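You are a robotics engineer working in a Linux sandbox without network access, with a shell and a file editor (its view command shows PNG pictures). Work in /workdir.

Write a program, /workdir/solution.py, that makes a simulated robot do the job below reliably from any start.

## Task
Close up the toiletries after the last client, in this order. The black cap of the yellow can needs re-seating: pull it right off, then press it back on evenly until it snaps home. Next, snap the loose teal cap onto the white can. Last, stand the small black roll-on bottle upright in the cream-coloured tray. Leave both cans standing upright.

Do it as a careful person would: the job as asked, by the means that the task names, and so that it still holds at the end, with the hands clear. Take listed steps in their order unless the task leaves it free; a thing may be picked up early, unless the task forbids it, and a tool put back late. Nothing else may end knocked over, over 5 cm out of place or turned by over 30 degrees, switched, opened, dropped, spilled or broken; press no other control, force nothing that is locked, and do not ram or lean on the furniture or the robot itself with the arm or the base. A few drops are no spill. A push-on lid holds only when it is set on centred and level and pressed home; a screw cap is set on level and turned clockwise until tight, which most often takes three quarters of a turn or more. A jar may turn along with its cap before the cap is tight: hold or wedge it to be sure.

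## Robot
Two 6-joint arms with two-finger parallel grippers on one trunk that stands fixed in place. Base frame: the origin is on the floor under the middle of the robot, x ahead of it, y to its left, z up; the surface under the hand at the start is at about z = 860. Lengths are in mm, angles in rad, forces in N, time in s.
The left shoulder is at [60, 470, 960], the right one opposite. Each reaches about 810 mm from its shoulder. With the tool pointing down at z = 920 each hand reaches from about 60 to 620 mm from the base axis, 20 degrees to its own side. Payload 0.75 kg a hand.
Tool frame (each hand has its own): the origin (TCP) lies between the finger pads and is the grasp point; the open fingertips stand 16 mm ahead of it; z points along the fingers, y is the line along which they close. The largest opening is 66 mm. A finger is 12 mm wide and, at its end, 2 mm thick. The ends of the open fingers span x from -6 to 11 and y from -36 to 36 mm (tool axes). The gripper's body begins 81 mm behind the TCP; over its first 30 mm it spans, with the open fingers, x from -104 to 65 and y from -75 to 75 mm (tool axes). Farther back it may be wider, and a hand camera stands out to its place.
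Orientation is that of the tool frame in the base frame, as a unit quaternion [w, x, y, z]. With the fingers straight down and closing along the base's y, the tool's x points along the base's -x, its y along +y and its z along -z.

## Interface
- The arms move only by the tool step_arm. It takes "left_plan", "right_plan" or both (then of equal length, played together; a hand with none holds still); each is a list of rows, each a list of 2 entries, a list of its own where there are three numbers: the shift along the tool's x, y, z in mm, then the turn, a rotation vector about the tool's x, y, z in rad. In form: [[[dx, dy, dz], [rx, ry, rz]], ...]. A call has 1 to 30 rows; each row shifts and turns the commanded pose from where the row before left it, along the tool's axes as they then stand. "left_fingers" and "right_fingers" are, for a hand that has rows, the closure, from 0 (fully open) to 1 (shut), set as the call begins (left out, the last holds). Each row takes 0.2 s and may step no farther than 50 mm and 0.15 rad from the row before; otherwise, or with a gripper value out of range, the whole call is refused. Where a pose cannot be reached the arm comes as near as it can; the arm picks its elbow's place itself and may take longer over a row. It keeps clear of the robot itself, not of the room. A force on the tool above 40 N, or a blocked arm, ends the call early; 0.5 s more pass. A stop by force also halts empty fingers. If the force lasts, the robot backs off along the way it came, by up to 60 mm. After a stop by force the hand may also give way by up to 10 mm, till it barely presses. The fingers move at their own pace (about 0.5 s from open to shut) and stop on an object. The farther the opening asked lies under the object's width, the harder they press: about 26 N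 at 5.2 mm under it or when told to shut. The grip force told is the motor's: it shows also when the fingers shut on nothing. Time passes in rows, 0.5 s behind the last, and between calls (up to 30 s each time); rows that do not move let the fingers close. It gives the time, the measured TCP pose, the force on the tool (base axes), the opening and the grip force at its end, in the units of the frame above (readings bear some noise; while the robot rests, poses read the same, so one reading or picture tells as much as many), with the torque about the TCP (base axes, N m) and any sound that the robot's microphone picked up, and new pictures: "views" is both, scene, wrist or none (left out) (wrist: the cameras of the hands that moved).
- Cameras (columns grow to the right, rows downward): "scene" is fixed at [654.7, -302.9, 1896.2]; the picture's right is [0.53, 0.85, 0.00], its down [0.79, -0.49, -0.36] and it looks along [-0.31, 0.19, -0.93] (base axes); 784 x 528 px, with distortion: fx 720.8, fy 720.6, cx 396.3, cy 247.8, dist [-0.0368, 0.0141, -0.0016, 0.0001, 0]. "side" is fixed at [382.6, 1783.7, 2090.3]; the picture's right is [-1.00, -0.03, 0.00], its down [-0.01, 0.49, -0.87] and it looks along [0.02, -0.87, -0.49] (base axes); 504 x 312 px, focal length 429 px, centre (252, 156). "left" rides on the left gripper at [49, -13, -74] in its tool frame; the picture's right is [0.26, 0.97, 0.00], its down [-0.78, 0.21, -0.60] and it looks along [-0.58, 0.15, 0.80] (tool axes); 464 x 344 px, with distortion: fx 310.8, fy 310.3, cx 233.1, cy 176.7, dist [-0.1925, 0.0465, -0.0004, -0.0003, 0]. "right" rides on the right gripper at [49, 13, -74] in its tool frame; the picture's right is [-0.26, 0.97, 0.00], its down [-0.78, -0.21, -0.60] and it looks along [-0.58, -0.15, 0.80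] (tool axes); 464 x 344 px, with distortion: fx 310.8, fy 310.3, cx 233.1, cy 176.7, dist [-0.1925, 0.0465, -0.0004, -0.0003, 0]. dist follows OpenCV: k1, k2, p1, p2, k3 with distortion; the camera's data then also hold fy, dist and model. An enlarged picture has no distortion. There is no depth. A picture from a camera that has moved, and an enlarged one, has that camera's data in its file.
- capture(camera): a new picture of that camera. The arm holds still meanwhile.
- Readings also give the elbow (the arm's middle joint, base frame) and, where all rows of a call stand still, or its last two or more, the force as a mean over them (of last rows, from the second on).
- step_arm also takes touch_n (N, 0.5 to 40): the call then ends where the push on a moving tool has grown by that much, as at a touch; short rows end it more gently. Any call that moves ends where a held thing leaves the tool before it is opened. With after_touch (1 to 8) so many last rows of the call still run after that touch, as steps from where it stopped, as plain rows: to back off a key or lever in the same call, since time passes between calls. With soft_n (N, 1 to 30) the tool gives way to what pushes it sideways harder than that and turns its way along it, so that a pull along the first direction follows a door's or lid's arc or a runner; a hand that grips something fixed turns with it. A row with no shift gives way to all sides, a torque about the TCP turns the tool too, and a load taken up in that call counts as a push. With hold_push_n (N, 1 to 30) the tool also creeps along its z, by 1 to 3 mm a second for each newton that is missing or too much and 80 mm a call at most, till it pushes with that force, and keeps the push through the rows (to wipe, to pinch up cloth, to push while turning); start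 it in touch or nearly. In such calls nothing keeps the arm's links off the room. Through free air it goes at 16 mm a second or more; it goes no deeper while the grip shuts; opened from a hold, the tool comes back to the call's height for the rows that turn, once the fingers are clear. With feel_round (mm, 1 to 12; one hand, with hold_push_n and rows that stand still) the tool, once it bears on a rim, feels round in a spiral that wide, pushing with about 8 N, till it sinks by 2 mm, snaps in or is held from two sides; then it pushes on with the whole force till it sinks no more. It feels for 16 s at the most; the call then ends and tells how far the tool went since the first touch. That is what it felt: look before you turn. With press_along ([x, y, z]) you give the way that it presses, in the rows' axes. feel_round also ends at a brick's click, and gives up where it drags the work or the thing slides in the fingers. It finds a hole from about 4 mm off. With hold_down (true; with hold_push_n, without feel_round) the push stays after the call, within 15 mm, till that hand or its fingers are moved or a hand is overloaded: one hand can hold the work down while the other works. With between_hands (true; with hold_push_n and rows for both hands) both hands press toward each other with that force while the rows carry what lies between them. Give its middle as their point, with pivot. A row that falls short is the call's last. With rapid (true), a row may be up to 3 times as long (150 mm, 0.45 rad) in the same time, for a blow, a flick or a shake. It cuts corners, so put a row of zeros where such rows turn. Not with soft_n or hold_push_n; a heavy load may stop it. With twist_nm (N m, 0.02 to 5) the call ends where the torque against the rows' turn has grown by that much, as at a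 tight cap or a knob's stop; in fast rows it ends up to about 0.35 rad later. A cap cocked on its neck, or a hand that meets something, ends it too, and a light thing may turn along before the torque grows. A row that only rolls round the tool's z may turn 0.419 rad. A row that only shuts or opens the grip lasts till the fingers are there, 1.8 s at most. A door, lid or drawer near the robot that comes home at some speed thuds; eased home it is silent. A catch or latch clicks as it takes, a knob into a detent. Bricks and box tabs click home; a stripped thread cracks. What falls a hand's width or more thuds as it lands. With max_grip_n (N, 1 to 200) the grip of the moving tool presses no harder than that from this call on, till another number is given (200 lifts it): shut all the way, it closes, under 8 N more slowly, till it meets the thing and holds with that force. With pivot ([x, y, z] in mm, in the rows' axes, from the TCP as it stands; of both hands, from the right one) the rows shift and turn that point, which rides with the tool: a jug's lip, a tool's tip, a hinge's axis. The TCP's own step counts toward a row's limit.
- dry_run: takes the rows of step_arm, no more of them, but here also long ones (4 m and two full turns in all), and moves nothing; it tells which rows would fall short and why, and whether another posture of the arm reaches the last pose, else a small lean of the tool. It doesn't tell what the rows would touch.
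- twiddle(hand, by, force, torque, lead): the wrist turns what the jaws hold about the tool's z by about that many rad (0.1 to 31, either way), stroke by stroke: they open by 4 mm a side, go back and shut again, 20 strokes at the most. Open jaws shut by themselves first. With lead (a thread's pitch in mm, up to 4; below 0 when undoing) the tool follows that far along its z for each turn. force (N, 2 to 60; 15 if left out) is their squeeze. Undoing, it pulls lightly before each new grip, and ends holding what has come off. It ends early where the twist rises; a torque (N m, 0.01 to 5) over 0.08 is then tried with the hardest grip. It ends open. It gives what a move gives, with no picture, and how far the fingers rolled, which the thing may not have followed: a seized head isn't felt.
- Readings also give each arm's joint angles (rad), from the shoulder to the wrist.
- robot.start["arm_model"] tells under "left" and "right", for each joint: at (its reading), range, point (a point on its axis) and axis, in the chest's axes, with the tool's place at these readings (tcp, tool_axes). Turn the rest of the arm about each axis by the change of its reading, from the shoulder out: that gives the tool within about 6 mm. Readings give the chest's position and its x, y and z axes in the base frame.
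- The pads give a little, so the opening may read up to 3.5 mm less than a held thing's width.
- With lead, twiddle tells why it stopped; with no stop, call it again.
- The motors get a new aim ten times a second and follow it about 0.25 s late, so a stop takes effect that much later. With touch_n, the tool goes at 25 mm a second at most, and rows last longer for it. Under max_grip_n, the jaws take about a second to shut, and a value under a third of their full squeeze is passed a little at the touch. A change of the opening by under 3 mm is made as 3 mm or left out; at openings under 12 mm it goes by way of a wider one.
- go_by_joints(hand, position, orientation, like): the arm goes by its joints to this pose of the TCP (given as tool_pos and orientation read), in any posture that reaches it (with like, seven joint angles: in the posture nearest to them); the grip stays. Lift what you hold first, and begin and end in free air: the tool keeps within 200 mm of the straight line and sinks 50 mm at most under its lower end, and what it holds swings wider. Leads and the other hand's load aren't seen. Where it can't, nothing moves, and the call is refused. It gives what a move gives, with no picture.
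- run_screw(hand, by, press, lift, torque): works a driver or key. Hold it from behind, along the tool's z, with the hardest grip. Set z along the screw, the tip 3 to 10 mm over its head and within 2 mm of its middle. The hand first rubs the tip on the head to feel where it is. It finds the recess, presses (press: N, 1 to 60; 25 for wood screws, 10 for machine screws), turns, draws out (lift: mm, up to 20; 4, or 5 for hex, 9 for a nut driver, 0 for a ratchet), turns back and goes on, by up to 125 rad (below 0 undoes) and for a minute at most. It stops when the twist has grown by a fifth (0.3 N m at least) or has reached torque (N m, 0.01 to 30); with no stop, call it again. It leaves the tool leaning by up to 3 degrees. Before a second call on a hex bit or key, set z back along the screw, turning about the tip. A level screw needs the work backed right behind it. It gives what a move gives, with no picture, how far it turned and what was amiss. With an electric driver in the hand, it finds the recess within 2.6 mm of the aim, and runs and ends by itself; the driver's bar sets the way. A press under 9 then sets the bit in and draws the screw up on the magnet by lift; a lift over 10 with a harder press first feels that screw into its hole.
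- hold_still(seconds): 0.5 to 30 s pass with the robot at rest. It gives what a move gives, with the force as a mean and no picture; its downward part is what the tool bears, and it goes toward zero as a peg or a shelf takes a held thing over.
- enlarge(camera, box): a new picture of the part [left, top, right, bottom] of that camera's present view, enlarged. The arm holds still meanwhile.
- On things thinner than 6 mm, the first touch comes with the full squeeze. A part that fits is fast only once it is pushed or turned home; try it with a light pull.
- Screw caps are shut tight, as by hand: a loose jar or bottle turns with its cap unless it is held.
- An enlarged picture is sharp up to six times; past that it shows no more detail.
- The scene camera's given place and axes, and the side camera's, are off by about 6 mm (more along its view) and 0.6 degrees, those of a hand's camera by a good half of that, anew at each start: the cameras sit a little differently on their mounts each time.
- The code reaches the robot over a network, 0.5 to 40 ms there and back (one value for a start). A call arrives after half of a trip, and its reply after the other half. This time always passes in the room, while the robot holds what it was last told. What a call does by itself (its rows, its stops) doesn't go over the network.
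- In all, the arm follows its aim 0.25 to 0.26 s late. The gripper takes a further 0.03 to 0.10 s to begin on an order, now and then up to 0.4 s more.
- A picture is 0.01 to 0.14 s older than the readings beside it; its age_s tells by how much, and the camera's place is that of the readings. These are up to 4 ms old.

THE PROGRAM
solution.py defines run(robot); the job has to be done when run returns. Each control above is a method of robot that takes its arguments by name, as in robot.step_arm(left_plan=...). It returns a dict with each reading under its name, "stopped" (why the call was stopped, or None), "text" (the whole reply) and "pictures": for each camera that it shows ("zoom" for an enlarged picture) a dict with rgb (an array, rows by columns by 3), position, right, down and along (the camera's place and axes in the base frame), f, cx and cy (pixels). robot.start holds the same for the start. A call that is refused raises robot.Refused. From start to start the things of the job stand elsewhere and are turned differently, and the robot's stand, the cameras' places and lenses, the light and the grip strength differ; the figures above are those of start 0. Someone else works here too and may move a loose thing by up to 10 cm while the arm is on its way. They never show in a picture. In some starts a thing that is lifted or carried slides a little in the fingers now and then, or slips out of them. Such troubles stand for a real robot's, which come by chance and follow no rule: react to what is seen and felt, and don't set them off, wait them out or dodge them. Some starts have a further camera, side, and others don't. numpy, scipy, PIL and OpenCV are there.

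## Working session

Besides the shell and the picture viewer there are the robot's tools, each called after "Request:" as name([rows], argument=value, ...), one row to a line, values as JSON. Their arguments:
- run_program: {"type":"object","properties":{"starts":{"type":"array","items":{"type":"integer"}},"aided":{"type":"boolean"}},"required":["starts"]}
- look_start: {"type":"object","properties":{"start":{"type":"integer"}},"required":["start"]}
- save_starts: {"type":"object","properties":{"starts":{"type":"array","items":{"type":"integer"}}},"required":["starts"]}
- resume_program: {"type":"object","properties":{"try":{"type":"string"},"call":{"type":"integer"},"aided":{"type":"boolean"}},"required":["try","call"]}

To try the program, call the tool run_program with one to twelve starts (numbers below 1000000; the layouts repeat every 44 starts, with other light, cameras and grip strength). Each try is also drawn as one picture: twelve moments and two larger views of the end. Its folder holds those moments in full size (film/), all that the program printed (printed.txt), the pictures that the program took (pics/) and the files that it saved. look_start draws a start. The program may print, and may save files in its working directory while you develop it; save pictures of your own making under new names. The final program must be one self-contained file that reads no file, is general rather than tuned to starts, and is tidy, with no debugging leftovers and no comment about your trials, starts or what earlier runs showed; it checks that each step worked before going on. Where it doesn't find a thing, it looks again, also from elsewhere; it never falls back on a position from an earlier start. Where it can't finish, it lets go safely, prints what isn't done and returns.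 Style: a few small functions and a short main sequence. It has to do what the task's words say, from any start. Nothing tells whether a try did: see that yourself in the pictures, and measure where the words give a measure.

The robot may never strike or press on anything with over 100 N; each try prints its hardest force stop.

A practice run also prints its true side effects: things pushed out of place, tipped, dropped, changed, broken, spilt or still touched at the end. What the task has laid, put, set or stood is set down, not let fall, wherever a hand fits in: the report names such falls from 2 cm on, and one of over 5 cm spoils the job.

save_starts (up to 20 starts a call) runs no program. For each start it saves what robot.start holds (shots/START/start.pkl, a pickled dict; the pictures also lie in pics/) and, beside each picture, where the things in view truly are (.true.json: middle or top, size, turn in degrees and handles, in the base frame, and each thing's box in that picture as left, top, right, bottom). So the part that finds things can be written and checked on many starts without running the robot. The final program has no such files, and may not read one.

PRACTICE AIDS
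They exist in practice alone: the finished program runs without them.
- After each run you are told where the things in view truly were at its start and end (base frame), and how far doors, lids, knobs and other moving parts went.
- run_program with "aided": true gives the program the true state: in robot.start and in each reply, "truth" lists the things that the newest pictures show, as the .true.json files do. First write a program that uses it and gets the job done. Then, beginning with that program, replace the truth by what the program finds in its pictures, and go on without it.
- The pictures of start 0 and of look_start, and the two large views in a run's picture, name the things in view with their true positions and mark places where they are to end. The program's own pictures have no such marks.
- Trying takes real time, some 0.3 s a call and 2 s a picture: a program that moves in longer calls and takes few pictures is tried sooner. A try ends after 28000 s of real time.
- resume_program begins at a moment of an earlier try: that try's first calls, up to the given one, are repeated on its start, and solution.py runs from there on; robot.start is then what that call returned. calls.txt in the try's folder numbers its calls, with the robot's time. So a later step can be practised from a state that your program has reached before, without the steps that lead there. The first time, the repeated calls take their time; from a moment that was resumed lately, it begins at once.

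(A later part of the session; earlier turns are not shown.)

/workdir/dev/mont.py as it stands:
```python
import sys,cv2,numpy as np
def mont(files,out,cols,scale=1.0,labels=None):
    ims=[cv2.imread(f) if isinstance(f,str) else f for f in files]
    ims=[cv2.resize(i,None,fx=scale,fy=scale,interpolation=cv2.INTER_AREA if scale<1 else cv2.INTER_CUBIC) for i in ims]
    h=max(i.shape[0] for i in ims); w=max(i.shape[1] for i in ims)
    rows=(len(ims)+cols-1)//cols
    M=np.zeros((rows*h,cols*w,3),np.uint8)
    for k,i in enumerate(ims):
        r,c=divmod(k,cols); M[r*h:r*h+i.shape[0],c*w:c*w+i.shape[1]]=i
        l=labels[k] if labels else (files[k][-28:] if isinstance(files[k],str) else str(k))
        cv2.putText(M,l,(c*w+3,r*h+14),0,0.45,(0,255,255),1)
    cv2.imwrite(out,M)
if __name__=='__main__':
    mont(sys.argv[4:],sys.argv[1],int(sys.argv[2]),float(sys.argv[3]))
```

```bash
cd /workdir; dev/lg 023_start1 0 100 | cut -c1-200 | head -120
```

```text
 TRUE Y(563,-109,z860,t0) W(412,149,z860,t0) Ro(361,-334,z860,t0) Tc(390,230,z860,t0) Tr(346,-145,z860,t0) Bc(563,-109,z1011,t0)
 1 jump t=2 l [60.3 181.8 1147.2] q5=1.85 F=[0 -13 10] w=66.0 e=[0.3 -3.2 -2.8]
 2 jump t=4 r [59.8 -184.9 1149.6] q5=1.85 F=[0 -13 -13] w=66.0 e=[-0.2 0.1 -0.4]
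 SURVEY yellow can* [565 -118] 0.65 | tray [352 -153] 0.62 | roll-on [362 -344] 0.54 | white can [412 139] 0.50 | teal cap [389 220] 0.68 |
 PLAN plan_pull (19.3 (left h120/y-39/p6 right h176/y55/p42))
 4 jump t=18 l [496.9 -61 1141.8] q5=-0.28 F=[-10 14 1] w=66.0 e=[1.5 -0.5 -5.4]
 5 jump t=20 l [496.7 -59.5 1004.5] q5=-0.45 F=[1 -4 5] w=66.0 e=[1.3 1 -5.5]
 SEE d00 yellow can s=0.69 top=[568.1 -109.1 1033] d=[3.1 8.4 -1.3] tilt=[1.8 1.9]
 7 glide t=22 l [531.8 -80 985] q5=-0.36 F=[-14 16 2] w=66.0 e=[0.3 2.4 -5.7] r=0.7
 SEE d01 yellow can s=0.67 top=[566.2 -107.7 1032.8] d=[-1.9 1.4 -0.2] tilt=[2.2 1.7]
 9 glide t=24 l [554.4 -102.6 978] q5=-0.29 F=[-15 16 6] w=66.0 e=[-0.4 -0.9 -2.6] r=0.2
 SEE d02 yellow can s=0.61 top=[567 -107.8 1034.2] d=[0.8 -0.2 1.4] tilt=[2.2 1.6]
 11 glide t=25 l [564.8 -109.1 978.6] q5=-0.25 F=[-15 13 7] w=66.0 e=[-0.1 0.3 -1.3] r=0.3
 12 take.fingers t=26 l [565.5 -109.5 978.5] q5=-0.25 F=[-12 10 7] w=47.3
 TRUE Bc(564,-109,z1011,t0)
 SEE d03 yellow can s=0.68 top=[566.5 -107 1034.1] d=[-0.4 0.9 -0.1] tilt=[1.8 2.1]
 14 jump t=28 r [514.2 -191.2 1146.3] q5=0.98 F=[-16 -7 -8] w=66.0 e=[0.9 -0 -3.3]
 15 jump t=30 r [515.7 -192.1 1064] q5=0.75 F=[3 1 6] w=66.0 e=[2.4 -0.9 -1.8]
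 TRUE Y(564,-109,z860,t0)
 SEE d04 yellow can s=0.72 top=[558.6 -105.7 1025] d=[-6.4 11.8 -9.3] tilt=[-1.9 3.3]
 17 glide t=32 r [533.3 -143.1 1034.4] q5=0.67 F=[-16 -10 -3] w=66.0 e=[0.6 -0.6 -4.1] r=0.4
 SEE d05 yellow can s=0.77 top=[558.4 -104.1 1029] d=[-0.2 1.6 4] tilt=[-1.7 3.1]
 19 glide t=34 r [551 -114.5 1030.6] q5=0.69 F=[-18 -12 -6] w=66.0 e=[-0.5 -0.7 -1.9] r=0.5
 SEE d06 yellow can s=0.75 top=[559.4 -104.6 1030.4] d=[0.9 -0.5 1.3] tilt=[-1.8 3.1]
 21 glide t=35 r [558.7 -104.5 1030.7] q5=0.71 F=[-19 -12 -4] w=66.0 e=[-0.6 0 -1.2] r=0.3
 22 take.fingers t=36 r [559.5 -104.4 1030.5] q5=0.71 F=[-11 -8 -0] w=57.1
 TRUE Bc(564,-108,z1011,t1)
 SEE d07 yellow can s=0.76 top=[559.2 -104.3 1030.3] d=[-0.2 0.3 -0.1] tilt=[-2.3 3.8]
 24 reseat.pull_off t=37 l [565.8 -109.3 978.7] q5=-0.25 F=[8 -6 5] w=47.3 r [559.6 -103.7 1031.1] q5=0.71 F=[-6 -2 -13] w=57.1
 25 reseat.pull_off t=38 l [565.5 -109.6 978.3] q5=-0.24 F=[0 2 13] w=47.3 r [563.4 -102.1 1052.5] q5=0.69 F=[-2 -0 -8] w=57.1 heard: pop
 26 reseat.pull_off t=39 l [565.6 -109.5 978.3] q5=-0.24 F=[0 1 11] w=47.3
 27 glide t=40 r [560.8 -103.7 1090.6] q5=0.89 F=[-22 -13 -9] w=57.1 e=[1.3 0.7 0.1] r=0.5
 TRUE Y(564,-108,z860,t0) Bc(564,-107,z1071,t0)
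 SEE d08 black cap s=0.80 top=[560.5 -103.5 1090.3] d=[-0 0 -0] tilt=[-2.2 3.6]
 29 glide t=42 r [558.9 -100.9 1074.6] q5=0.83 F=[25 15 6] w=57.1 e=[0.9 0.9 4.2] r=0.6
 30 glide t=42 r [559.4 -103.6 1046.5] q5=0.76 F=[4 3 8] w=57.1 e=[0.5 -0.3 -1] r=0.3
 TRUE Bc(563,-108,z1027,t0)
 SEE d09 black cap s=0.80 top=[559 -103.5 1046.2] d=[-0 -0.1 -0] tilt=[-2 3.8]
 SEE d10 yellow can s=0.63 top=[560.7 -105.9 1011.2] d=[0.8 -0.3 0.1] tilt=[-2.3 3.8]
 32 glide t=44 r [559.3 -103.7 1037] q5=0.72 F=[4 3 7] w=57.1 e=[-0.7 0.5 -1.7] r=0.1
 TRUE Bc(563,-108,z1017,t0)
 SEE d11 black cap s=0.77 top=[559 -103.6 1036.7] d=[0 0 -0] tilt=[-2.2 3.7]
 SEE d12 yellow can s=0.69 top=[559.5 -105.8 1011.4] d=[-1.2 0.1 0.3] tilt=[-2.2 3.7]
 34 glide t=45 r [559.3 -104.3 1031.7] q5=0.70 F=[4 4 8] w=57.1 e=[0.2 0.3 0.7] r=0.1
 35 seat.press t=46 r [558.6 -104.5 1031.5] q5=0.71 F=[1 1 7] w=57.1
 36 seat.press t=47 r [558.1 -104.9 1031.5] q5=0.71 F=[4 2 11] w=57.1
 37 seat.press t=48 r [557.8 -105.2 1031.3] q5=0.71 F=[16 8 20] w=57.1
 38 seat.press t=49 r [557.4 -105.6 1031.3] q5=0.71 F=[21 12 25] w=57.1
 39 seat.press t=50 r [556.6 -106.4 1030.8] q5=0.72 F=[-5 -2 -2] w=57.1 heard: snap stops so far: 1, the hardest at 40 N stopped in row 2 (right hand): the force on the tool passed its limit at 40 N (
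PRINT Setback: stopped in row 2 (right hand): the force on the tool passed its limit at 40 N (the readings are from after the stop); the commanded pose is now the measured one
 40 jump t=52 r [558.1 -105.2 1121.9] q5=1.10 F=[-29 -18 -21] w=57.1 stops so far: 1, the hardest at 40 N e=[1.5 1.2 -18.5]
 41 jump t=53 r [556.5 -101.9 1099] q5=0.84 F=[20 11 14] w=57.1 stops so far: 1, the hardest at 40 N e=[-1.1 -0.8 18.6]
 TRUE Y(562,-105,z928,t1) Bc(560,-106,z1079,t1)
 SEE d13 black cap s=0.79 top=[556.3 -101.6 1098.8] d=[0.1 0.2 0.2] tilt=[-3.3 2.8]
 43 glide t=54 r [559.6 -100.2 1065.8] q5=0.69 F=[13 9 26] w=57.1 stops so far: 1, the hardest at 40 N e=[0.2 4.3 27.4] r=4.0
 44 glide t=57 r [559.9 -99.3 1060.6] q5=0.65 F=[10 8 28] w=57.1 stops so far: 1, the hardest at 40 N e=[0.5 5.2 36.2] r=5.1
 45 touch_down.relax t=58 r [559.9 -98.8 1060.7] q5=0.65 F=[-10 -5 -4] w=57.1 stops so far: 1, the hardest at 40 N
 46 release.relax t=59 r [560.3 -98.3 1062.2] q5=0.64 F=[5 2 5] w=57.1 stops so far: 1, the hardest at 40 N
 47 release.fingers t=60 r [560.6 -98.7 1062.1] q5=0.64 F=[1 2 -0] w=66.0 stops so far: 1, the hardest at 40 N
 48 glide t=62 r [526.4 -141.8 1104.1] q5=0.71 F=[19 11 4] w=66.0 stops so far: 1, the hardest at 40 N e=[0.6 0.1 -0.7] r=0.4
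 49 jump t=63 r [527.3 -142 1145.4] q5=0.85 F=[-19 -10 -10] w=66.0 stops so far: 1, the hardest at 40 N e=[0.9 -0.2 -4.6]
 50 jump t=65 r [60.6 -182.7 1148.1] q5=1.85 F=[1 15 10] w=66.0 stops so far: 1, the hardest at 40 N e=[0.6 2.3 -1.9]
 51 release.relax t=65 l [564.6 -110.1 946.9] q5=-0.25 F=[15 -15 -25] w=45.9 stops so far: 1, the hardest at 40 N
 52 release.fingers t=67 l [566.2 -110.1 953] q5=-0.26 F=[21 -20 -25] w=66.0 stops so far: 1, the hardest at 40 N
 53 glide t=68 l [564.2 -110.2 949.4] q5=-0.26 F=[-10 7 2] w=66.0 stops so far: 2, the hardest at 40 N stopped in row 2 (left hand): the force on the tool passed its limit at 40 N (the readings are fr
PRINT Setback: stopped in row 2 (left hand): the force on the tool passed its limit at 40 N (the readings are from after the stop); the commanded pose is now the measured one
 54 jump t=70 l [538.5 -79.7 1147.7] q5=-0.34 F=[4 -4 -8] w=66.0 stops so far: 2, the hardest at 40 N e=[0.5 0.3 -2.3]
 55 jump t=73 l [60.3 182.9 1147.3] q5=1.85 F=[1 -14 8] w=66.0 stops so far: 2, the hardest at 40 N e=[0.3 -2.1 -2.7]
 TRUE Y(554,-112,z860,t0)
 SURVEY yellow can* [555 -119] 0.64 | tray [352 -153] 0.63 | roll-on [362 -344] 0.54 | white can [414 141] 0.50 | teal cap [389 220] 0.68 |
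 PLAN plan_pull (23.5 (left h120/y-40/p12 right h176/y55/p42))
 57 jump t=81 l [487.2 -61.4 1142.2] q5=-0.33 F=[-9 14 -1] w=66.0 stops so far: 2, the hardest at 40 N e=[1 0 -5.1]
 58 jump t=83 l [487.5 -60.6 1004.9] q5=-0.34 F=[0 -2 6] w=66.0 stops so far: 2, the hardest at 40 N e=[1.3 0.8 -5.1]
 TRUE Bc(554,-112,z1011,t0)
 SEE d14 yellow can s=0.73 top=[558.8 -112.3 1033.9] d=[3.6 6.9 -0.4] tilt=[1.7 2.1]
 60 glide t=85 l [521.6 -84.5 986] q5=-0.27 F=[-13 14 4] w=66.0 stops so far: 2, the hardest at 40 N e=[-1.1 0.9 -5.7] r=0.5
 SEE d15 yellow can s=0.68 top=[557 -110.6 1033.7] d=[-1.8 1.7 -0.2] tilt=[2 1.8]
 62 glide t=87 l [547.2 -104.5 978.8] q5=-0.21 F=[-11 11 8] w=66.0 stops so far: 2, the hardest at 40 N e=[1.3 0.1 -2.7] r=0.3
 SEE d16 yellow can s=0.70 top=[556.9 -110.5 1035.2] d=[-0.1 0.1 1.5] tilt=[2 1.7]
 64 glide t=88 l [555.8 -112.7 980.7] q5=-0.20 F=[-8 9 10] w=66.0 stops so far: 2, the hardest at 40 N e=[0.7 -0.5 -0.3] r=0.4
 65 take.fingers t=90 l [556 -113.2 980.9] q5=-0.20 F=[-8 9 8] w=47.9 stops so far: 2, the hardest at 40 N
 SEE d17 yellow can s=0.63 top=[557.1 -111.8 1032.3] d=[0.2 -1.3 -2.9] tilt=[2.2 1]
 67 jump t=92 r [505 -193.4 1145.2] q5=0.98 F=[-18 -7 -9] w=66.0 stops so far: 2, the hardest at 40 N e=[1.1 -0.2 -2.9]
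 68 jump t=93 r [505.8 -194.2 1063.8] q5=0.74 F=[3 1 7] w=66.0 stops so far: 2, the hardest at 40 N e=[1.9 -1 -2]
 SEE d18 yellow can s=0.75 top=[549 -109.2 1025.1] d=[-6.2 10 -9.2] tilt=[-2.2 2.8]
 70 glide t=95 r [523.9 -147.3 1034] q5=0.64 F=[-16 -11 -4] w=66.0 stops so far: 2, the hardest at 40 N e=[0.6 -1.1 -4.5] r=0.3
 SEE d19 yellow can s=0.75 top=[548.7 -107.8 1028.7] d=[-0.3 1.4 3.7] tilt=[-2.2 2.8]
 72 glide t=97 r [540.2 -116.9 1031.1] q5=0.67 F=[-18 -11 -6] w=66.0 stops so far: 2, the hardest at 40 N e=[-1.6 0.7 -1.1] r=0.4
 SEE d20 yellow can s=0.73 top=[549.7 -107.9 1030.2] d=[1 -0.1 1.5] tilt=[-2.2 2.8]
 74 glide t=98 r [548.9 -108.5 1030] q5=0.68 F=[-19 -12 -6] w=66.0 stops so far: 2, the hardest at 40 N e=[-0.7 -0.7 -1.7] r=0.4
 75 take.fingers t=99 r [550.3 -107.8 1030.5] q5=0.69 F=[-17 -13 0] w=56.8 stops so far: 2, the hardest at 40 N
 TRUE Y(555,-112,z860,t0) Bc(555,-112,z1011,t0)
 SEE d21 yellow can s=0.75 top=[550.3 -107.6 1030.5] d=[0.6 0.3 0.3] tilt=[-2.5 3.3]
 77 reseat.pull_off t=100 l [556.5 -113 981] q5=-0.21 F=[4 -6 7] w=47.9 r [550.2 -107.4 1030.7] q5=0.69 F=[-9 -3 -11] w=56.8 stops so far: 2, the hardest at 40 N
 78 reseat.pull_off t=101 l [556.6 -112.5 980.4] q5=-0.21 F=[6 -10 8] w=47.6 r [554.2 -105.1 1052.5] q5=0.67 F=[-0 -0 -8] w=56.8 heard: pop stops so far: 2, the hardest at 40 N
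 79 reseat.pull_off t=102 l [556.6 -112.5 980.5] q5=-0.21 F=[-5 5 13] w=47.6 stops so far: 2, the hardest at 40 N
 80 glide t=103 r [551.1 -108.3 1091.3] q5=0.86 F=[-21 -12 -9] w=56.8 stops so far: 2, the hardest at 40 N e=[0.8 -0.5 0.8] r=0.3
 TRUE Y(554,-111,z860,t0) Bc(554,-112,z1072,t0)
 SEE d22 black cap s=0.82 top=[551.1 -108 1091.2] d=[-0 0 -0] tilt=[-2.6 3.2]
 82 glide t=104 r [550.1 -104.8 1074.4] q5=0.80 F=[22 14 6] w=56.8 stops so far: 2, the hardest at 40 N e=[1.5 0.7 4] r=0.5
 83 glide t=105 r [551 -107.1 1045.9] q5=0.72 F=[4 4 8] w=56.8 stops so far: 2, the hardest at 40 N e=[1.4 -0.3 -1.6] r=0.2
 TRUE Bc(555,-111,z1026,t0)
 SEE d23 black cap s=0.79 top=[550.9 -106.9 1045.8] d=[-0 -0.1 -0.1] tilt=[-2.3 3.6]
 SEE d24 yellow can s=0.65 top=[551.8 -108.9 1011.5] d=[0.7 -0.2 0.3] tilt=[-2.5 3.3]
 85 glide t=107 r [551.1 -107.7 1038.2] q5=0.69 F=[4 4 8] w=56.8 stops so far: 2, the hardest at 40 N e=[0.4 -0.2 -0.6] r=0.3
 TRUE Bc(555,-112,z1019,t1)
 SEE d25 black cap s=0.78 top=[551 -107.5 1038] d=[-0 0 -0] tilt=[-2.5 3.5]
 SEE d26 yellow can s=0.70 top=[550.9 -108.7 1011.4] d=[-0.9 0.2 -0] tilt=[-2.5 3.3]
 87 glide t=108 r [549.8 -107.5 1031.4] q5=0.68 F=[6 4 9] w=56.8 stops so far: 2, the hardest at 40 N e=[-0.4 0.3 0.5] r=0.3
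 88 seat.press t=109 r [549.5 -107.5 1030.9] q5=0.67 F=[4 2 8] w=56.8 stops so far: 2, the hardest at 40 N
 89 seat.press t=110 r [549.3 -107.8 1030.9] q5=0.68 F=[16 8 18] w=56.8 stops so far: 2, the hardest at 40 N
 90 seat.press t=111 r [548.6 -108.3 1030.9] q5=0.68 F=[19 11 20] w=56.8 stops so far: 2, the hardest at 40 N
 91 seat.press t=112 r [548 -109.3 1030.2] q5=0.69 F=[8 4 18] w=56.8 heard: snap stops so far: 2, the hardest at 40 N
 92 press.relax t=113 r [547.9 -109.2 1030.3] q5=0.69 F=[13 8 1] w=56.8 stops so far: 2, the hardest at 40 N
 93 release.relax t=114 r [547.9 -109.3 1030.3] q5=0.69 F=[14 8 2] w=56.8 stops so far: 2, the hardest at 40 N
 94 release.fingers t=115 r [547 -108.9 1030.5] q5=0.69 F=[11 7 2] w=66.0 stops so far: 2, the hardest at 40 N
 95 glide t=117 r [513.5 -149.7 1082.1] q5=0.77 F=[18 11 4] w=66.0 stops so far: 2, the hardest at 40 N e=[-2.7 -0.2 3.6] r=0.1
 96 jump t=118 r [514.7 -150.3 1145.1] q5=0.99 F=[-19 -11 -12] w=66.0 stops so far: 2, the hardest at 40 N e=[1.2 -0.6 -4.9]
 97 jump t=120 r [60.9 -183 1148.4] q5=1.85 F=[1 15 10] w=66.0 stops so far: 2, the hardest at 40 N e=[0.9 2 -1.6]
 98 release.relax t=120 l [556.7 -112.6 980.2] q5=-0.21 F=[4 -4 -5] w=47.6 stops so far: 2, the hardest at 40 N
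```

```bash
cd /workdir; dev/lg 023_start28 0 45 | cut -c1-200
```

```text
 TRUE Y(537,-92,z860,t0) W(451,-29,z860,t0) Ro(301,-357,z860,t0) Bc(537,-92,z1011,t0) Tc(390,180,z860,t0) Tr(508,-268,z860,t0)
 1 jump t=2 r [60 -182.8 1149.3] q5=1.85 F=[1 12 11] w=66.0 e=[-0 2.2 -0.7]
 2 jump t=3 l [264.5 100 1146.5] q5=2.00 F=[12 -22 16] w=66.0 e=[1.2 -3.4 -3.5]
 3 jump t=4 l [60.5 182.2 1149] q5=1.85 F=[0 -13 11] w=66.0 e=[0.5 -2.8 -1]
 SURVEY yellow can* [542 -95] 0.71 | tray [514 -270] 0.63 | white can [456 -33] 0.53 | roll-on [307 -360] 0.43 | teal cap [395 175] 0.68 |
 PLAN plan_pull (4.2 (left h100/y-50/p12 right h176/y58/p42))
 5 jump t=33 l [486.6 -25.2 1141.2] q5=-0.11 F=[-11 16 -6] w=66.0 e=[2.8 1.2 -7.8]
 6 jump t=37 l [487.2 -26.6 1043] q5=-0.37 F=[4 -6 29] w=66.0 e=[3.4 -0.2 53]
 TRUE W(434,-38,z857,t12)
 SEE d00 yellow can s=0.67 top=[531 -95.3 1042.2] d=[-11.2 -0.5 7.9] tilt=[-3.7 -1.1]
 8 glide t=40 l [502.5 -63.2 1048.1] q5=-0.34 F=[-14 15 26] w=66.0 e=[-4 -3.5 68] r=10.0
 TRUE W(443,-59,z858,t19)
 SEE d01 yellow can s=0.64 top=[531.2 -94.2 1041.7] d=[0.2 1.1 -0.5] tilt=[-3.5 -0.5]
 10 glide t=42 l [531.4 -76.8 940.2] q5=-0.23 F=[-13 17 6] w=65.8 e=[3.5 7.6 -29.3] r=3.9
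 TRUE Y(542,-91,z860,t0) W(485,-133,z855,t71) Bc(542,-91,z1011,t0) Tr(510,-297,z860,t0)
 SEE d02 yellow can s=0.59 top=[529.5 -94.8 1040.5] d=[-1.7 -0.6 -1.2] tilt=[-3.6 -0.5]
 12 glide t=43 l [531.4 -93.7 948.9] q5=-0.21 F=[-16 18 3] w=66.0 e=[-2.7 0.3 -17.5] r=1.7
 13 glide t=44 l [534.5 -94.1 969.8] q5=-0.21 F=[-0 -2 -8] w=66.0 e=[0.4 -0.1 3.4] r=0.4
 14 glide t=45 l [534.7 -94.4 959.5] q5=-0.21 F=[-2 0 4] w=66.0 e=[0.6 -0.4 -6.9] r=0.8
 15 take.fingers t=46 l [535 -94 958.7] q5=-0.22 F=[-0 0 6] w=47.5
 TRUE Y(541,-92,z860,t0) W(486,-140,z854,t72) Bc(541,-92,z1011,t0) Tr(510,-304,z860,t0)
 SEE d03 yellow can s=0.58 top=[529.6 -94.4 1041.6] d=[0.2 0.4 1.1] tilt=[-3.8 -0.2]
 SEE d04 yellow can s=0.61 top=[526.1 -94.5 1068] d=[-3.4 0.2 27.4] tilt=[-5.6 0.2]
 17 jump t=50 r [495.3 -171.1 1145.7] q5=0.98 F=[-15 -7 -8] w=66.0 e=[0.9 -0.1 -3.6]
 18 jump t=51 r [496.1 -170.9 1063.3] q5=0.75 F=[4 2 7] w=66.0 e=[1.7 0.1 -2.5]
 TRUE Y(542,-92,z860,t0) Bc(542,-92,z1011,t0)
 SEE d05 yellow can s=0.67 top=[541.3 -88.7 1030.3] d=[-0.9 6.1 -4] tilt=[-2 0.1]
 20 glide t=53 r [517.4 -127.1 1039.7] q5=0.66 F=[-15 -10 -4] w=66.0 e=[0.1 -0.3 -4.1] r=0.6
 SEE d06 yellow can s=0.65 top=[539.4 -89.8 1032.6] d=[-1.9 -1.1 2.3] tilt=[-2 0.4]
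 22 glide t=54 r [532.3 -100.1 1032.8] q5=0.66 F=[-17 -11 -5] w=66.0 e=[-0.6 -0.1 -3.3] r=0.3
 SEE d07 yellow can s=0.70 top=[539.3 -89.8 1032.8] d=[-0 0 0.2] tilt=[-2 0.4]
 24 glide t=55 r [539.3 -89.8 1034.1] q5=0.68 F=[-18 -12 -5] w=66.0 e=[0 -0 -0.2] r=0.2
 25 take.fingers t=57 r [539.9 -89.7 1034.4] q5=0.68 F=[-4 -3 3] w=53.0
 SEE d08 yellow can s=0.72 top=[539.5 -90 1033.1] d=[0.2 -0.2 0.3] tilt=[-1.5 0.9]
 27 reseat.pull_off t=58 l [534.8 -92.9 958.7] q5=-0.21 F=[11 -12 12] w=47.5 r [539.4 -88.4 1034.6] q5=0.68 F=[6 5 -10] w=53.0
 28 reseat.pull_off t=59 l [535 -92.1 958.6] q5=-0.21 F=[13 -13 15] w=47.5 r [542.3 -87.9 1058.1] q5=0.66 F=[-3 -1 -8] w=53.0 heard: pop
 29 reseat.pull_off t=60 l [534.5 -92.3 958.8] q5=-0.21 F=[8 -11 11] w=47.5
 30 glide t=61 r [541.6 -90.1 1093.8] q5=0.85 F=[-19 -12 -9] w=53.0 e=[1.7 -0.4 -0.6] r=0.4
 TRUE Y(541,-90,z860,t0) Bc(543,-92,z1071,t0)
 SEE d09 black cap s=0.79 top=[541.2 -90.3 1092.4] d=[0 0.1 -0.1] tilt=[-1.2 1]
 32 glide t=62 r [538.5 -89.4 1081.8] q5=0.79 F=[22 14 7] w=53.0 e=[-0.4 -0.3 7.3] r=0.9
 33 glide t=63 r [538.6 -88 1047.6] q5=0.71 F=[4 2 8] w=53.0 e=[-0.9 1.5 -3.9] r=0.3
 34 glide t=64 r [538.1 -90.5 1053.6] q5=0.73 F=[-2 -0 -8] w=53.0 e=[-1.4 -1 2.1] r=0.4
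 35 glide t=64 r [541 -89 1050] q5=0.72 F=[-12 -7 -2] w=53.0 e=[1.5 0.5 -1.5] r=0.3
 TRUE Bc(543,-91,z1026,t1)
 SEE d10 black cap s=0.80 top=[540.6 -89.2 1048.6] d=[0 -0 -0] tilt=[-1.4 0.7]
 SEE d11 yellow can s=0.52 top=[538.8 -89.4 1014.4] d=[-1.2 0.9 0.6] tilt=[-1.5 0.9]
 37 glide t=66 r [537.5 -87.7 1047.3] q5=0.70 F=[21 12 4] w=53.0 e=[-1 1 4.2] r=0.2
 38 glide t=66 r [540.3 -89.4 1039.3] q5=0.68 F=[2 2 5] w=53.0 e=[1.8 -0.7 -3.8] r=0.2
 39 glide t=67 r [537.2 -89 1044.4] q5=0.69 F=[-2 -2 -8] w=53.0 e=[-1.3 -0.3 1.3] r=0.1
 TRUE Bc(539,-91,z1021,t1)
 SEE d12 black cap s=0.80 top=[536.8 -89.2 1043] d=[0 0 -0] tilt=[-1.3 0.9]
 SEE d13 yellow can s=0.60 top=[538.4 -88.8 1014.7] d=[-0.4 0.6 0.2] tilt=[-1.5 0.9]
 41 glide t=68 r [539 -87.2 1035.8] q5=0.67 F=[3 2 10] w=53.0 e=[0.7 1.1 0.4] r=0.3
 42 seat.press t=69 r [538.2 -87.5 1035.3] q5=0.67 F=[-2 -1 7] w=53.0
 43 seat.press t=70 r [538.1 -87.7 1035.3] q5=0.67 F=[17 9 19] w=53.0
 44 seat.press t=71 r [537.9 -87.9 1035.2] q5=0.67 F=[12 7 18] w=53.0
 45 seat.press t=72 r [537.3 -88.6 1034.9] q5=0.68 F=[6 4 19] w=53.0
```

```bash
cd /workdir; dev/lg 023_start20 0 75 | sed 's/stops so far[^e]*est at 40 N//' | cut -c1-180
```

```text
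 TRUE Y(663,47,z860,t0) W(650,158,z860,t0) Ro(409,-408,z860,t0) Tc(490,230,z860,t0) Bc(663,47,z1011,t0)
 1 jump t=2 l [60.7 182.1 1148.7] q5=1.85 F=[-0 -13 10] w=65.9 e=[0.7 -2.9 -1.3]
 2 jump t=4 r [59.4 -184.4 1149.5] q5=1.85 F=[1 -12 -13] w=65.9 e=[-0.6 0.6 -0.5]
 SURVEY tray [635 -201] 0.75 | yellow can* [655 38] 0.61 | roll-on [403 -418] 0.42 | white can [641 148] 0.42 | teal cap [481 218] 0.61 |
 PLAN plan_slide (9.0 (right h120/y50/p6 h120/y52/p6))
 4 jump t=30 r [598 -30.2 1143.4] q5=-0.27 F=[-12 -7 2] w=65.9 e=[-0.1 1.4 -6.1]
 5 jump t=32 r [598 -31.8 1004.7] q5=-0.44 F=[4 4 6] w=65.9 e=[-0.1 -0.2 -5.3]
 TRUE Tr(639,-191,z860,t0)
 SEE d00 yellow can s=0.77 top=[647.2 72 1019.2] d=[-8.2 34.1 -15.1] tilt=[-2 4.3]
 7 glide t=35 r [619.5 33.1 967.6] q5=-0.26 F=[-16 -17 5] w=65.9 e=[-1 -0 -9.4] r=0.9
 SEE d01 yellow can s=0.68 top=[648.5 71.3 1023.8] d=[1.3 -0.6 4.7] tilt=[-2.1 4.8]
 9 glide t=36 r [642 58.1 969.5] q5=-0.18 F=[-8 -8 12] w=65.9 e=[-0.8 0.6 -2.3] r=0.5
 SEE d02 yellow can s=0.54 top=[651.6 67.3 1025.4] d=[3.1 -4 1.5] tilt=[-2.1 4.8]
 11 glide t=37 r [653 62 975.8] q5=-0.22 F=[-12 -1 13] w=65.9 e=[-0.5 -0.7 4.5] r=0.6
 12 glide t=38 r [651.7 64.3 982.9] q5=-0.23 F=[-10 -0 11] w=65.9 e=[-1.8 1.6 11.6] r=1.2
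 13 glide t=39 r [653.3 63.1 986] q5=-0.24 F=[-12 1 12] w=65.9 e=[-0.2 0.4 14.7] r=1.2
 14 take.fingers t=41 r [654.7 62 986.5] q5=-0.23 F=[0 0 2] w=47.5
 TRUE Y(663,47,z860,t1) Bc(662,47,z1011,t1)
 SEE d03 yellow can s=0.57 top=[652.2 65.5 1028.2] d=[0.6 -1.8 2.8] tilt=[-2.6 5]
 SEE d04 yellow can s=0.60 top=[649.9 63.7 1030.2] d=[-1.6 -3.6 4.9] tilt=[-4.5 3.3]
 16 glide t=45 r [569.6 5.9 982.1] q5=-0.42 F=[20 16 -8] w=47.5 e=[4.9 3.9 -7.4] r=0.3
 17 glide t=46 r [568.4 6.5 983.5] q5=-0.43 F=[14 13 -4] w=47.5 e=[3.7 4.5 1] r=0.6
 18 release.relax t=46 r [570.7 8.4 984.8] q5=-0.43 F=[-18 -16 -0] w=47.5
 19 release.fingers t=48 r [570.5 9.6 986.1] q5=-0.43 F=[-15 -12 2] w=65.9
 20 glide t=49 r [533.7 -40.8 993.2] q5=-0.58 F=[15 12 -5] w=65.9 e=[6.6 4.1 -0.2] r=0.6
 21 jump t=51 r [533.6 -42.3 1150.8] q5=-0.25 F=[1 -2 -7] w=65.9 e=[-0.1 -1.5 0.8]
 22 jump t=54 r [59.8 -183.8 1148.3] q5=1.85 F=[1 14 10] w=65.9 e=[-0.2 1.2 -1.7]
 TRUE Y(591,-10,z860,t0)
 SURVEY tray [635 -201] 0.75 | yellow can* [585 -20] 0.62 | white can [641 148] 0.43 | roll-on [402 -417] 0.43 | teal cap [481 218] 0.61 |
 PLAN plan_pull (27.1 (left h100/y-53/p12 right h176/y41/p30))
 24 jump t=63 l [531 50.3 1143.4] q5=-0.30 F=[-11 5 0] w=65.9 e=[0 -1.9 -5.3]
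 25 jump t=65 l [531.7 52.4 985.5] q5=-0.47 F=[3 -3 6] w=65.9 e=[0.7 0.2 -4.5]
 TRUE Bc(591,-10,z1011,t0)
 SEE d05 yellow can s=0.74 top=[590.8 -10.2 1034.4] d=[5.6 9.4 0.1] tilt=[-0 -0.2]
 27 glide t=67 l [562.9 26.2 964.6] q5=-0.42 F=[-14 12 1] w=65.9 e=[-0.8 0.2 -7.5] r=0.8
 SEE d06 yellow can s=0.74 top=[589.7 -9.3 1033.6] d=[-1.1 0.9 -0.8] tilt=[0.2 -0.2]
 29 glide t=69 l [582.6 1 960.1] q5=-0.36 F=[-16 15 3] w=65.9 e=[0.4 0.4 -1.2] r=0.3
 SEE d07 yellow can s=0.68 top=[589.7 -9.5 1033.9] d=[0 -0.2 0.3] tilt=[0.2 -0.2]
 31 glide t=70 l [589.4 -9.8 959.5] q5=-0.34 F=[-14 14 3] w=65.9 e=[-0 -0.5 -0.1] r=0.3
 32 take.fingers t=71 l [590 -9.6 959.4] q5=-0.33 F=[-8 9 4] w=48.6
 TRUE Y(592,-10,z860,t0) Bc(592,-10,z1011,t0)
 SEE d08 yellow can s=0.67 top=[589.6 -8.9 1033.2] d=[-0.2 0.7 -0.7] tilt=[0.1 0.3]
 34 jump t=74 r [517.2 -77.9 1143.4] q5=0.56 F=[-14 -12 -8] w=65.9 e=[0.4 0.3 -4.9]
 35 jump t=74 r [519.1 -78.6 1062.8] q5=0.29 F=[2 3 7] w=65.9 e=[2.3 -0.4 -3]
 SEE d09 yellow can s=0.74 top=[585.6 3.2 1023.3] d=[0.4 22.8 -11] tilt=[-1.8 4.4]
 37 glide t=77 r [550.4 -25.4 1031.3] q5=0.39 F=[-15 -16 -4] w=65.9 e=[-1 0.6 -5.5] r=0.8
 SEE d10 yellow can s=0.79 top=[585.8 1.9 1029] d=[0.2 -1.3 5.6] tilt=[-1.8 4.3]
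 39 glide t=78 r [577.5 -5.9 1028.8] q5=0.46 F=[-19 -18 -3] w=65.9 e=[0.9 -0.1 -3.7] r=0.4
 SEE d11 yellow can s=0.80 top=[586 0.7 1029.2] d=[0.2 -1.2 0.3] tilt=[-1.8 4.3]
 41 glide t=79 r [585.6 1 1029.9] q5=0.49 F=[-22 -20 -6] w=65.9 e=[-0.4 0.2 -0.8] r=0.3
 42 take.fingers t=81 r [586.6 0.7 1029.9] q5=0.49 F=[-20 -21 1] w=53.2
 SEE d12 yellow can s=0.75 top=[586.4 0.8 1029.5] d=[0.4 0.1 0.3] tilt=[-2.2 4.5]
 44 reseat.pull_off t=82 l [590.7 -9.5 959.4] q5=-0.33 F=[6 -8 8] w=48.3 r [586.5 1.7 1052.5] q5=0.46 F=[7 9 -4] w=53.2 heard: pop
 45 reseat.pull_off t=83 l [590.7 -9.4 959.4] q5=-0.33 F=[12 -10 8] w=48.3
 46 glide t=84 r [586.4 -0.2 1090.8] q5=0.68 F=[-24 -23 -11] w=53.2 e=[-0.2 -0.9 0.9] r=0.5
 TRUE Y(592,-9,z860,t0) Bc(590,-9,z1072,t1)
 SEE d13 black cap s=0.79 top=[586.2 -0.1 1090.5] d=[-0 -0 0] tilt=[-2.7 4.6]
 48 glide t=85 r [586.7 3.9 1069.3] q5=0.62 F=[7 4 8] w=53.2 e=[1.6 0 -0.4] r=0.4
 49 glide t=86 r [586 1.3 1054.9] q5=0.55 F=[25 24 4] w=53.2 e=[0 -0.8 8.1] r=0.5
 50 glide t=87 r [587.2 1.6 1041.2] q5=0.53 F=[5 5 8] w=53.2 e=[1.2 -0.5 -5.6] r=0.2
 51 glide t=88 r [586.4 2 1048.8] q5=0.56 F=[1 -0 -9] w=53.2 e=[0.4 -0.1 2] r=0.4
 TRUE Bc(591,-8,z1030,t0)
 SEE d14 black cap s=0.79 top=[586.2 2 1048.4] d=[0 -0 -0] tilt=[-2.3 4.8]
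 SEE d15 yellow can s=0.49 top=[580.5 -3.4 1015.1] d=[-6.6 -2.7 4.9] tilt=[-2.2 4.5]
 53 glide t=89 r [580.5 -1.1 1045.7] q5=0.51 F=[24 23 4] w=53.2 e=[0.8 0.2 3] r=0.4
 54 glide t=90 r [579.3 -1.6 1042.9] q5=0.51 F=[13 11 -1] w=53.2 e=[-0.4 -0.3 0.2] r=0.2
 TRUE Bc(584,-12,z1024,t0)
 SEE d16 black cap s=0.80 top=[579.1 -1.5 1042.5] d=[0 0 0] tilt=[-2.1 4.6]
 SEE d17 yellow can s=0.56 top=[574.3 -4.3 1016] d=[-6.2 -0.9 0.9] tilt=[-2.2 4.5]
 56 glide t=91 r [574.6 -3 1041.9] q5=0.46 F=[23 23 4] w=53.2 e=[0.9 -0.1 6.3] r=0.9
 57 seat.press t=92 r [574.5 -3.2 1040.4] q5=0.47 F=[-1 -2 9] w=53.2
 58 seat.press t=93 r [575 -4.8 1034.5] q5=0.48 F=[8 3 13] w=53.2
 59 press.relax t=94 r [575 -5.2 1033.8] q5=0.48 F=[-6 -8 -6] w=52.9
 60 glide t=95 r [573.9 -5.2 1069.8] q5=0.59 F=[-2 -2 -10] w=52.9 e=[-1.1 0 1] r=0.4
 TRUE Y(591,-9,z860,t0) Bc(576,-16,z1040,t16)
 SEE d18 black cap s=0.45 top=[577.4 -3.3 1064.9] d=[3.7 1.9 -4.5] tilt=[-1.6 4.5]
 SEE d19 black cap s=0.47 top=[575.8 2.7 1059] d=[2 7.8 -10.5] tilt=[2.3 4.4]
 62 glide t=96 r [570.7 2.9 1069.4] q5=0.60 F=[-21 -22 -9] w=52.9 e=[-1.5 2.6 -6.1] r=0.7
 63 glide t=97 r [573 -1.5 1058.4] q5=0.53 F=[22 24 4] w=52.9 e=[-0.1 0 5.9] r=0.6
 64 glide t=98 r [574.2 -2.1 1048.9] q5=0.52 F=[2 3 6] w=52.9 e=[1.1 -0.6 -3.6] r=0.2
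 65 glide t=99 r [573.2 -3.2 1056.4] q5=0.53 F=[6 7 -4] w=52.9 e=[0.1 -1.7 3.9] r=0.4
 TRUE Bc(576,-14,z1026,t16)
 SEE d20 black cap s=0.44 top=[576.6 -1 1051.5] d=[3.6 2.2 -4.5] tilt=[-2 4.5]
 SEE d21 black cap s=0.46 top=[575.9 1 1051.8] d=[2.9 4.1 -4.2] tilt=[-5.6 7.2]
 SEE d22 yellow can s=0.53 top=[571.1 -5.7 1020] d=[-3.2 -1.4 4] tilt=[-2.2 4.5]
 67 glide t=100 r [570.8 -3.6 1047.9] q5=0.49 F=[23 23 4] w=52.9 e=[0.6 0.1 0.3] r=0.3
 TRUE Bc(574,-15,z1018,t16)
 SEE d23 black cap s=0.45 top=[574 -1.4 1043.1] d=[3.3 2.1 -4.5] tilt=[-2.3 3.8]
 SEE d24 black cap s=0.50 top=[570.6 -2.5 1042.4] d=[-0 1 -5.1] tilt=[-4.3 2]
 SEE d25 yellow can s=0.55 top=[574.7 -4.3 1016] d=[3.6 1.5 -4] tilt=[-2.2 4.5]
 69 glide t=102 r [576.1 -3.7 1036.7] q5=0.58 F=[-20 -20 -7] w=52.9 e=[1.8 -0.1 -4] r=0.2
 70 seat.press t=103 r [576.3 -4.5 1036] q5=0.58 F=[8 8 9] w=52.9
 71 seat.press t=104 r [575.9 -5.8 1033.8] q5=0.59 F=[7 5 10] w=52.9
 72 seat.press t=105 r [575.8 -6.9 1032] q5=0.59 F=[21 18 20] w=52.9
 73 seat.press t=106 r [575.8 -8.2 1031.2] q5=0.60 F=[14 9 18] w=52.9
 74 press.relax t=107 r [575.6 -8.3 1031.9] q5=0.60 F=[-6 -6 -3] w=52.9
 75 glide t=108 r [576.4 -8.4 1061] q5=0.72 F=[-23 -21 -9] w=52.9 e=[0.8 -0.1 -5.9] r=0.4
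 TRUE Bc(577,-18,z1025,t23)
 SEE d26 black cap s=0.48 top=[574.7 -6.8 1055.9] d=[-1.3 1 0.4] tilt=[-1.7 6.4]
 SEE d27 black cap s=0.50 top=[567.9 -14.3 1054] d=[-8 -6.5 -1.5] tilt=[-2 3.2]
```

View /workdir/runs/023_start20/film.png

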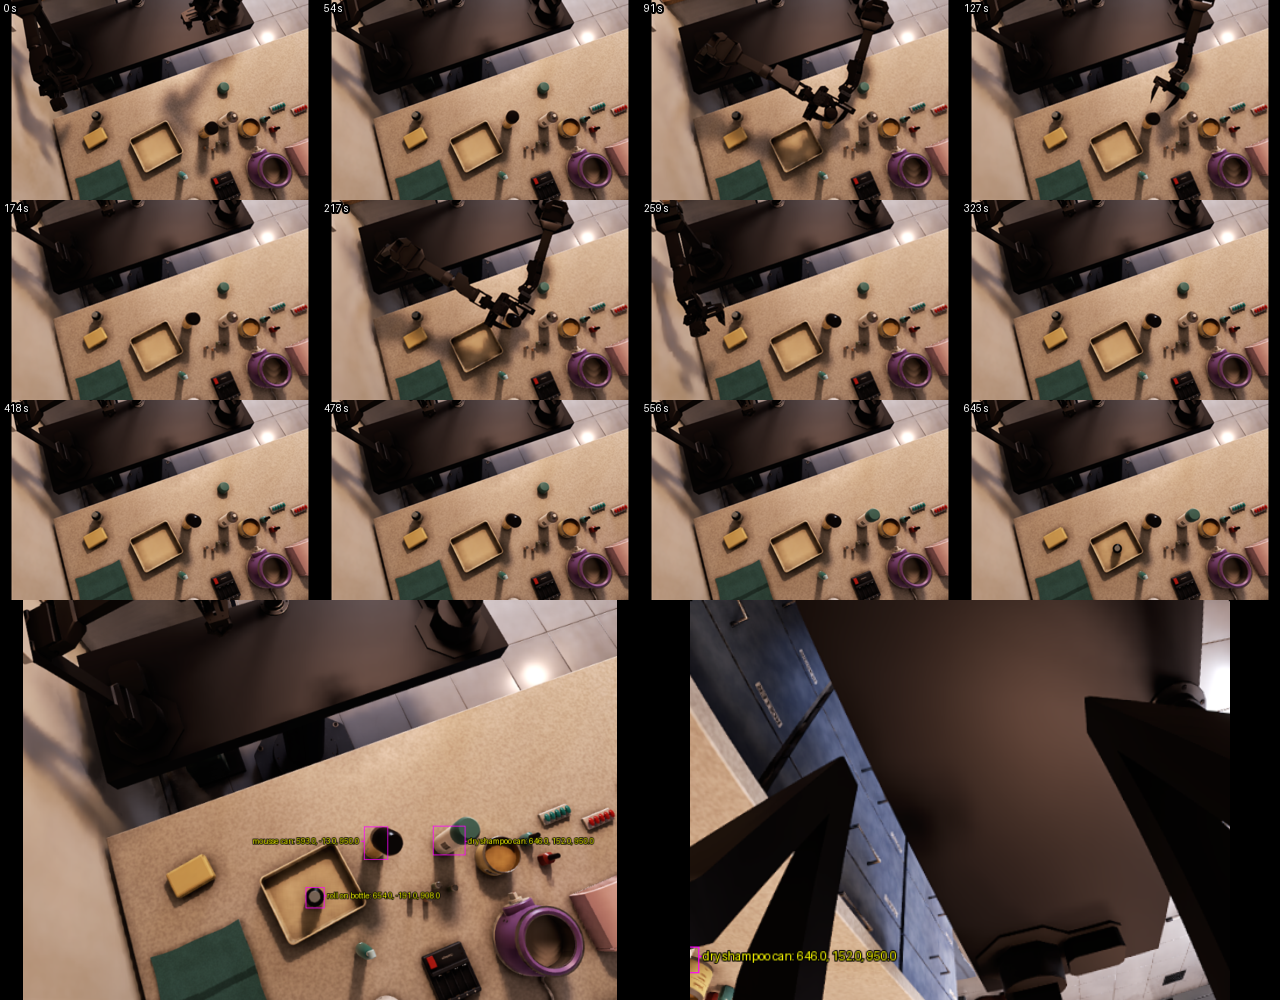

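```bash
cd /workdir; R=runs/023_start20; python3 dev/mont.py /tmp/m.png 3 0.62 $R/d12.jpg $R/d13.jpg $R/d15.jpg $R/d17.jpg $R/d18.jpg $R/d22.jpg; dev/lg 023_start23 0 400 | grep -n -E "PRINT|PLAN|TRUE" | head -40 | cut -c1-200
```

```text
1: TRUE Y(611,-146,z860,t0) W(476,54,z860,t0) Ro(392,-383,z860,t0) Tr(435,-231,z860,t0) Tc(440,180,z860,t0) Bc(611,-146,z1011,t0)
6: PLAN plan_slide (16.1 (right h100/y30/p18 h100/y50/p18))
16: TRUE Y(611,-145,z860,t0)
25: TRUE Y(428,-26,z860,t0) Bc(428,-26,z1011,t0)
27: PLAN plan_pull (19.9 (left h100/y6/p12 right h176/y99/p42))
44: TRUE Bc(429,-26,z1011,t0)
53: TRUE Y(429,-27,z860,t0) Bc(428,-25,z1070,t1)
57: TRUE Bc(429,-27,z1025,t1)
63: TRUE Y(430,-25,z860,t2) Bc(432,-16,z1013,t6)
81: TRUE Y(428,-27,z860,t0) Bc(420,-12,z1019,t30)
88: TRUE Bc(430,-19,z1025,t28)
95: TRUE Y(427,-27,z860,t0) Bc(430,-38,z1021,t4)
103: TRUE Bc(433,-43,z1015,t18)
109: TRUE Bc(428,-33,z1016,t22)
116: TRUE Y(428,-26,z860,t0) Bc(435,-18,z1021,t21)
125:PRINT Setback: the cap does not snap home
128: TRUE Y(427,-27,z860,t0) Bc(436,-12,z1070,t3)
144: TRUE Y(428,-27,z860,t0) Bc(427,-27,z1012,t0)
146: PLAN plan_pull (20.2 (left h100/y6/p12 right h176/y99/p42))
156: TRUE Bc(428,-27,z1012,t0)
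162: TRUE Y(428,-28,z860,t0) Bc(429,-27,z1012,t0)
165: TRUE Bc(429,-28,z1012,t0)
169: TRUE Y(429,-28,z860,t0) Bc(430,-27,z1012,t0)
175: TRUE Y(428,-28,z860,t0) Bc(430,-28,z1071,t0)
179: TRUE Bc(430,-28,z1028,t0)
183: TRUE Bc(430,-28,z1021,t0)
203: TRUE Bc(428,-28,z1011,t0)
205: PLAN plan_slide (15.8 (right h100/y49/p18 h100/y30/p18))
215: TRUE Y(427,-27,z860,t0) Bc(427,-27,z1011,t0)
224: TRUE Y(610,-142,z860,t0)
226: PLAN plan_transfer (27.2 (left h25/y-58/p42 h25/y-46/p42))
229: TRUE Bc(610,-142,z1011,t0)
245: TRUE Tc(442,180,z860,t0)
248: TRUE Tc(442,179,z878,t0)
253: TRUE Tc(343,38,z1091,t4)
257: TRUE Tc(476,57,z1080,t3)
261: TRUE Tc(477,56,z1026,t2)
265: TRUE Tc(477,54,z1019,t2)
279: TRUE W(474,53,z860,t0) Tc(474,53,z1011,t0)
281: PLAN plan_transfer (22.8 (right h38/y84/p80 h38/y32/p80))
```

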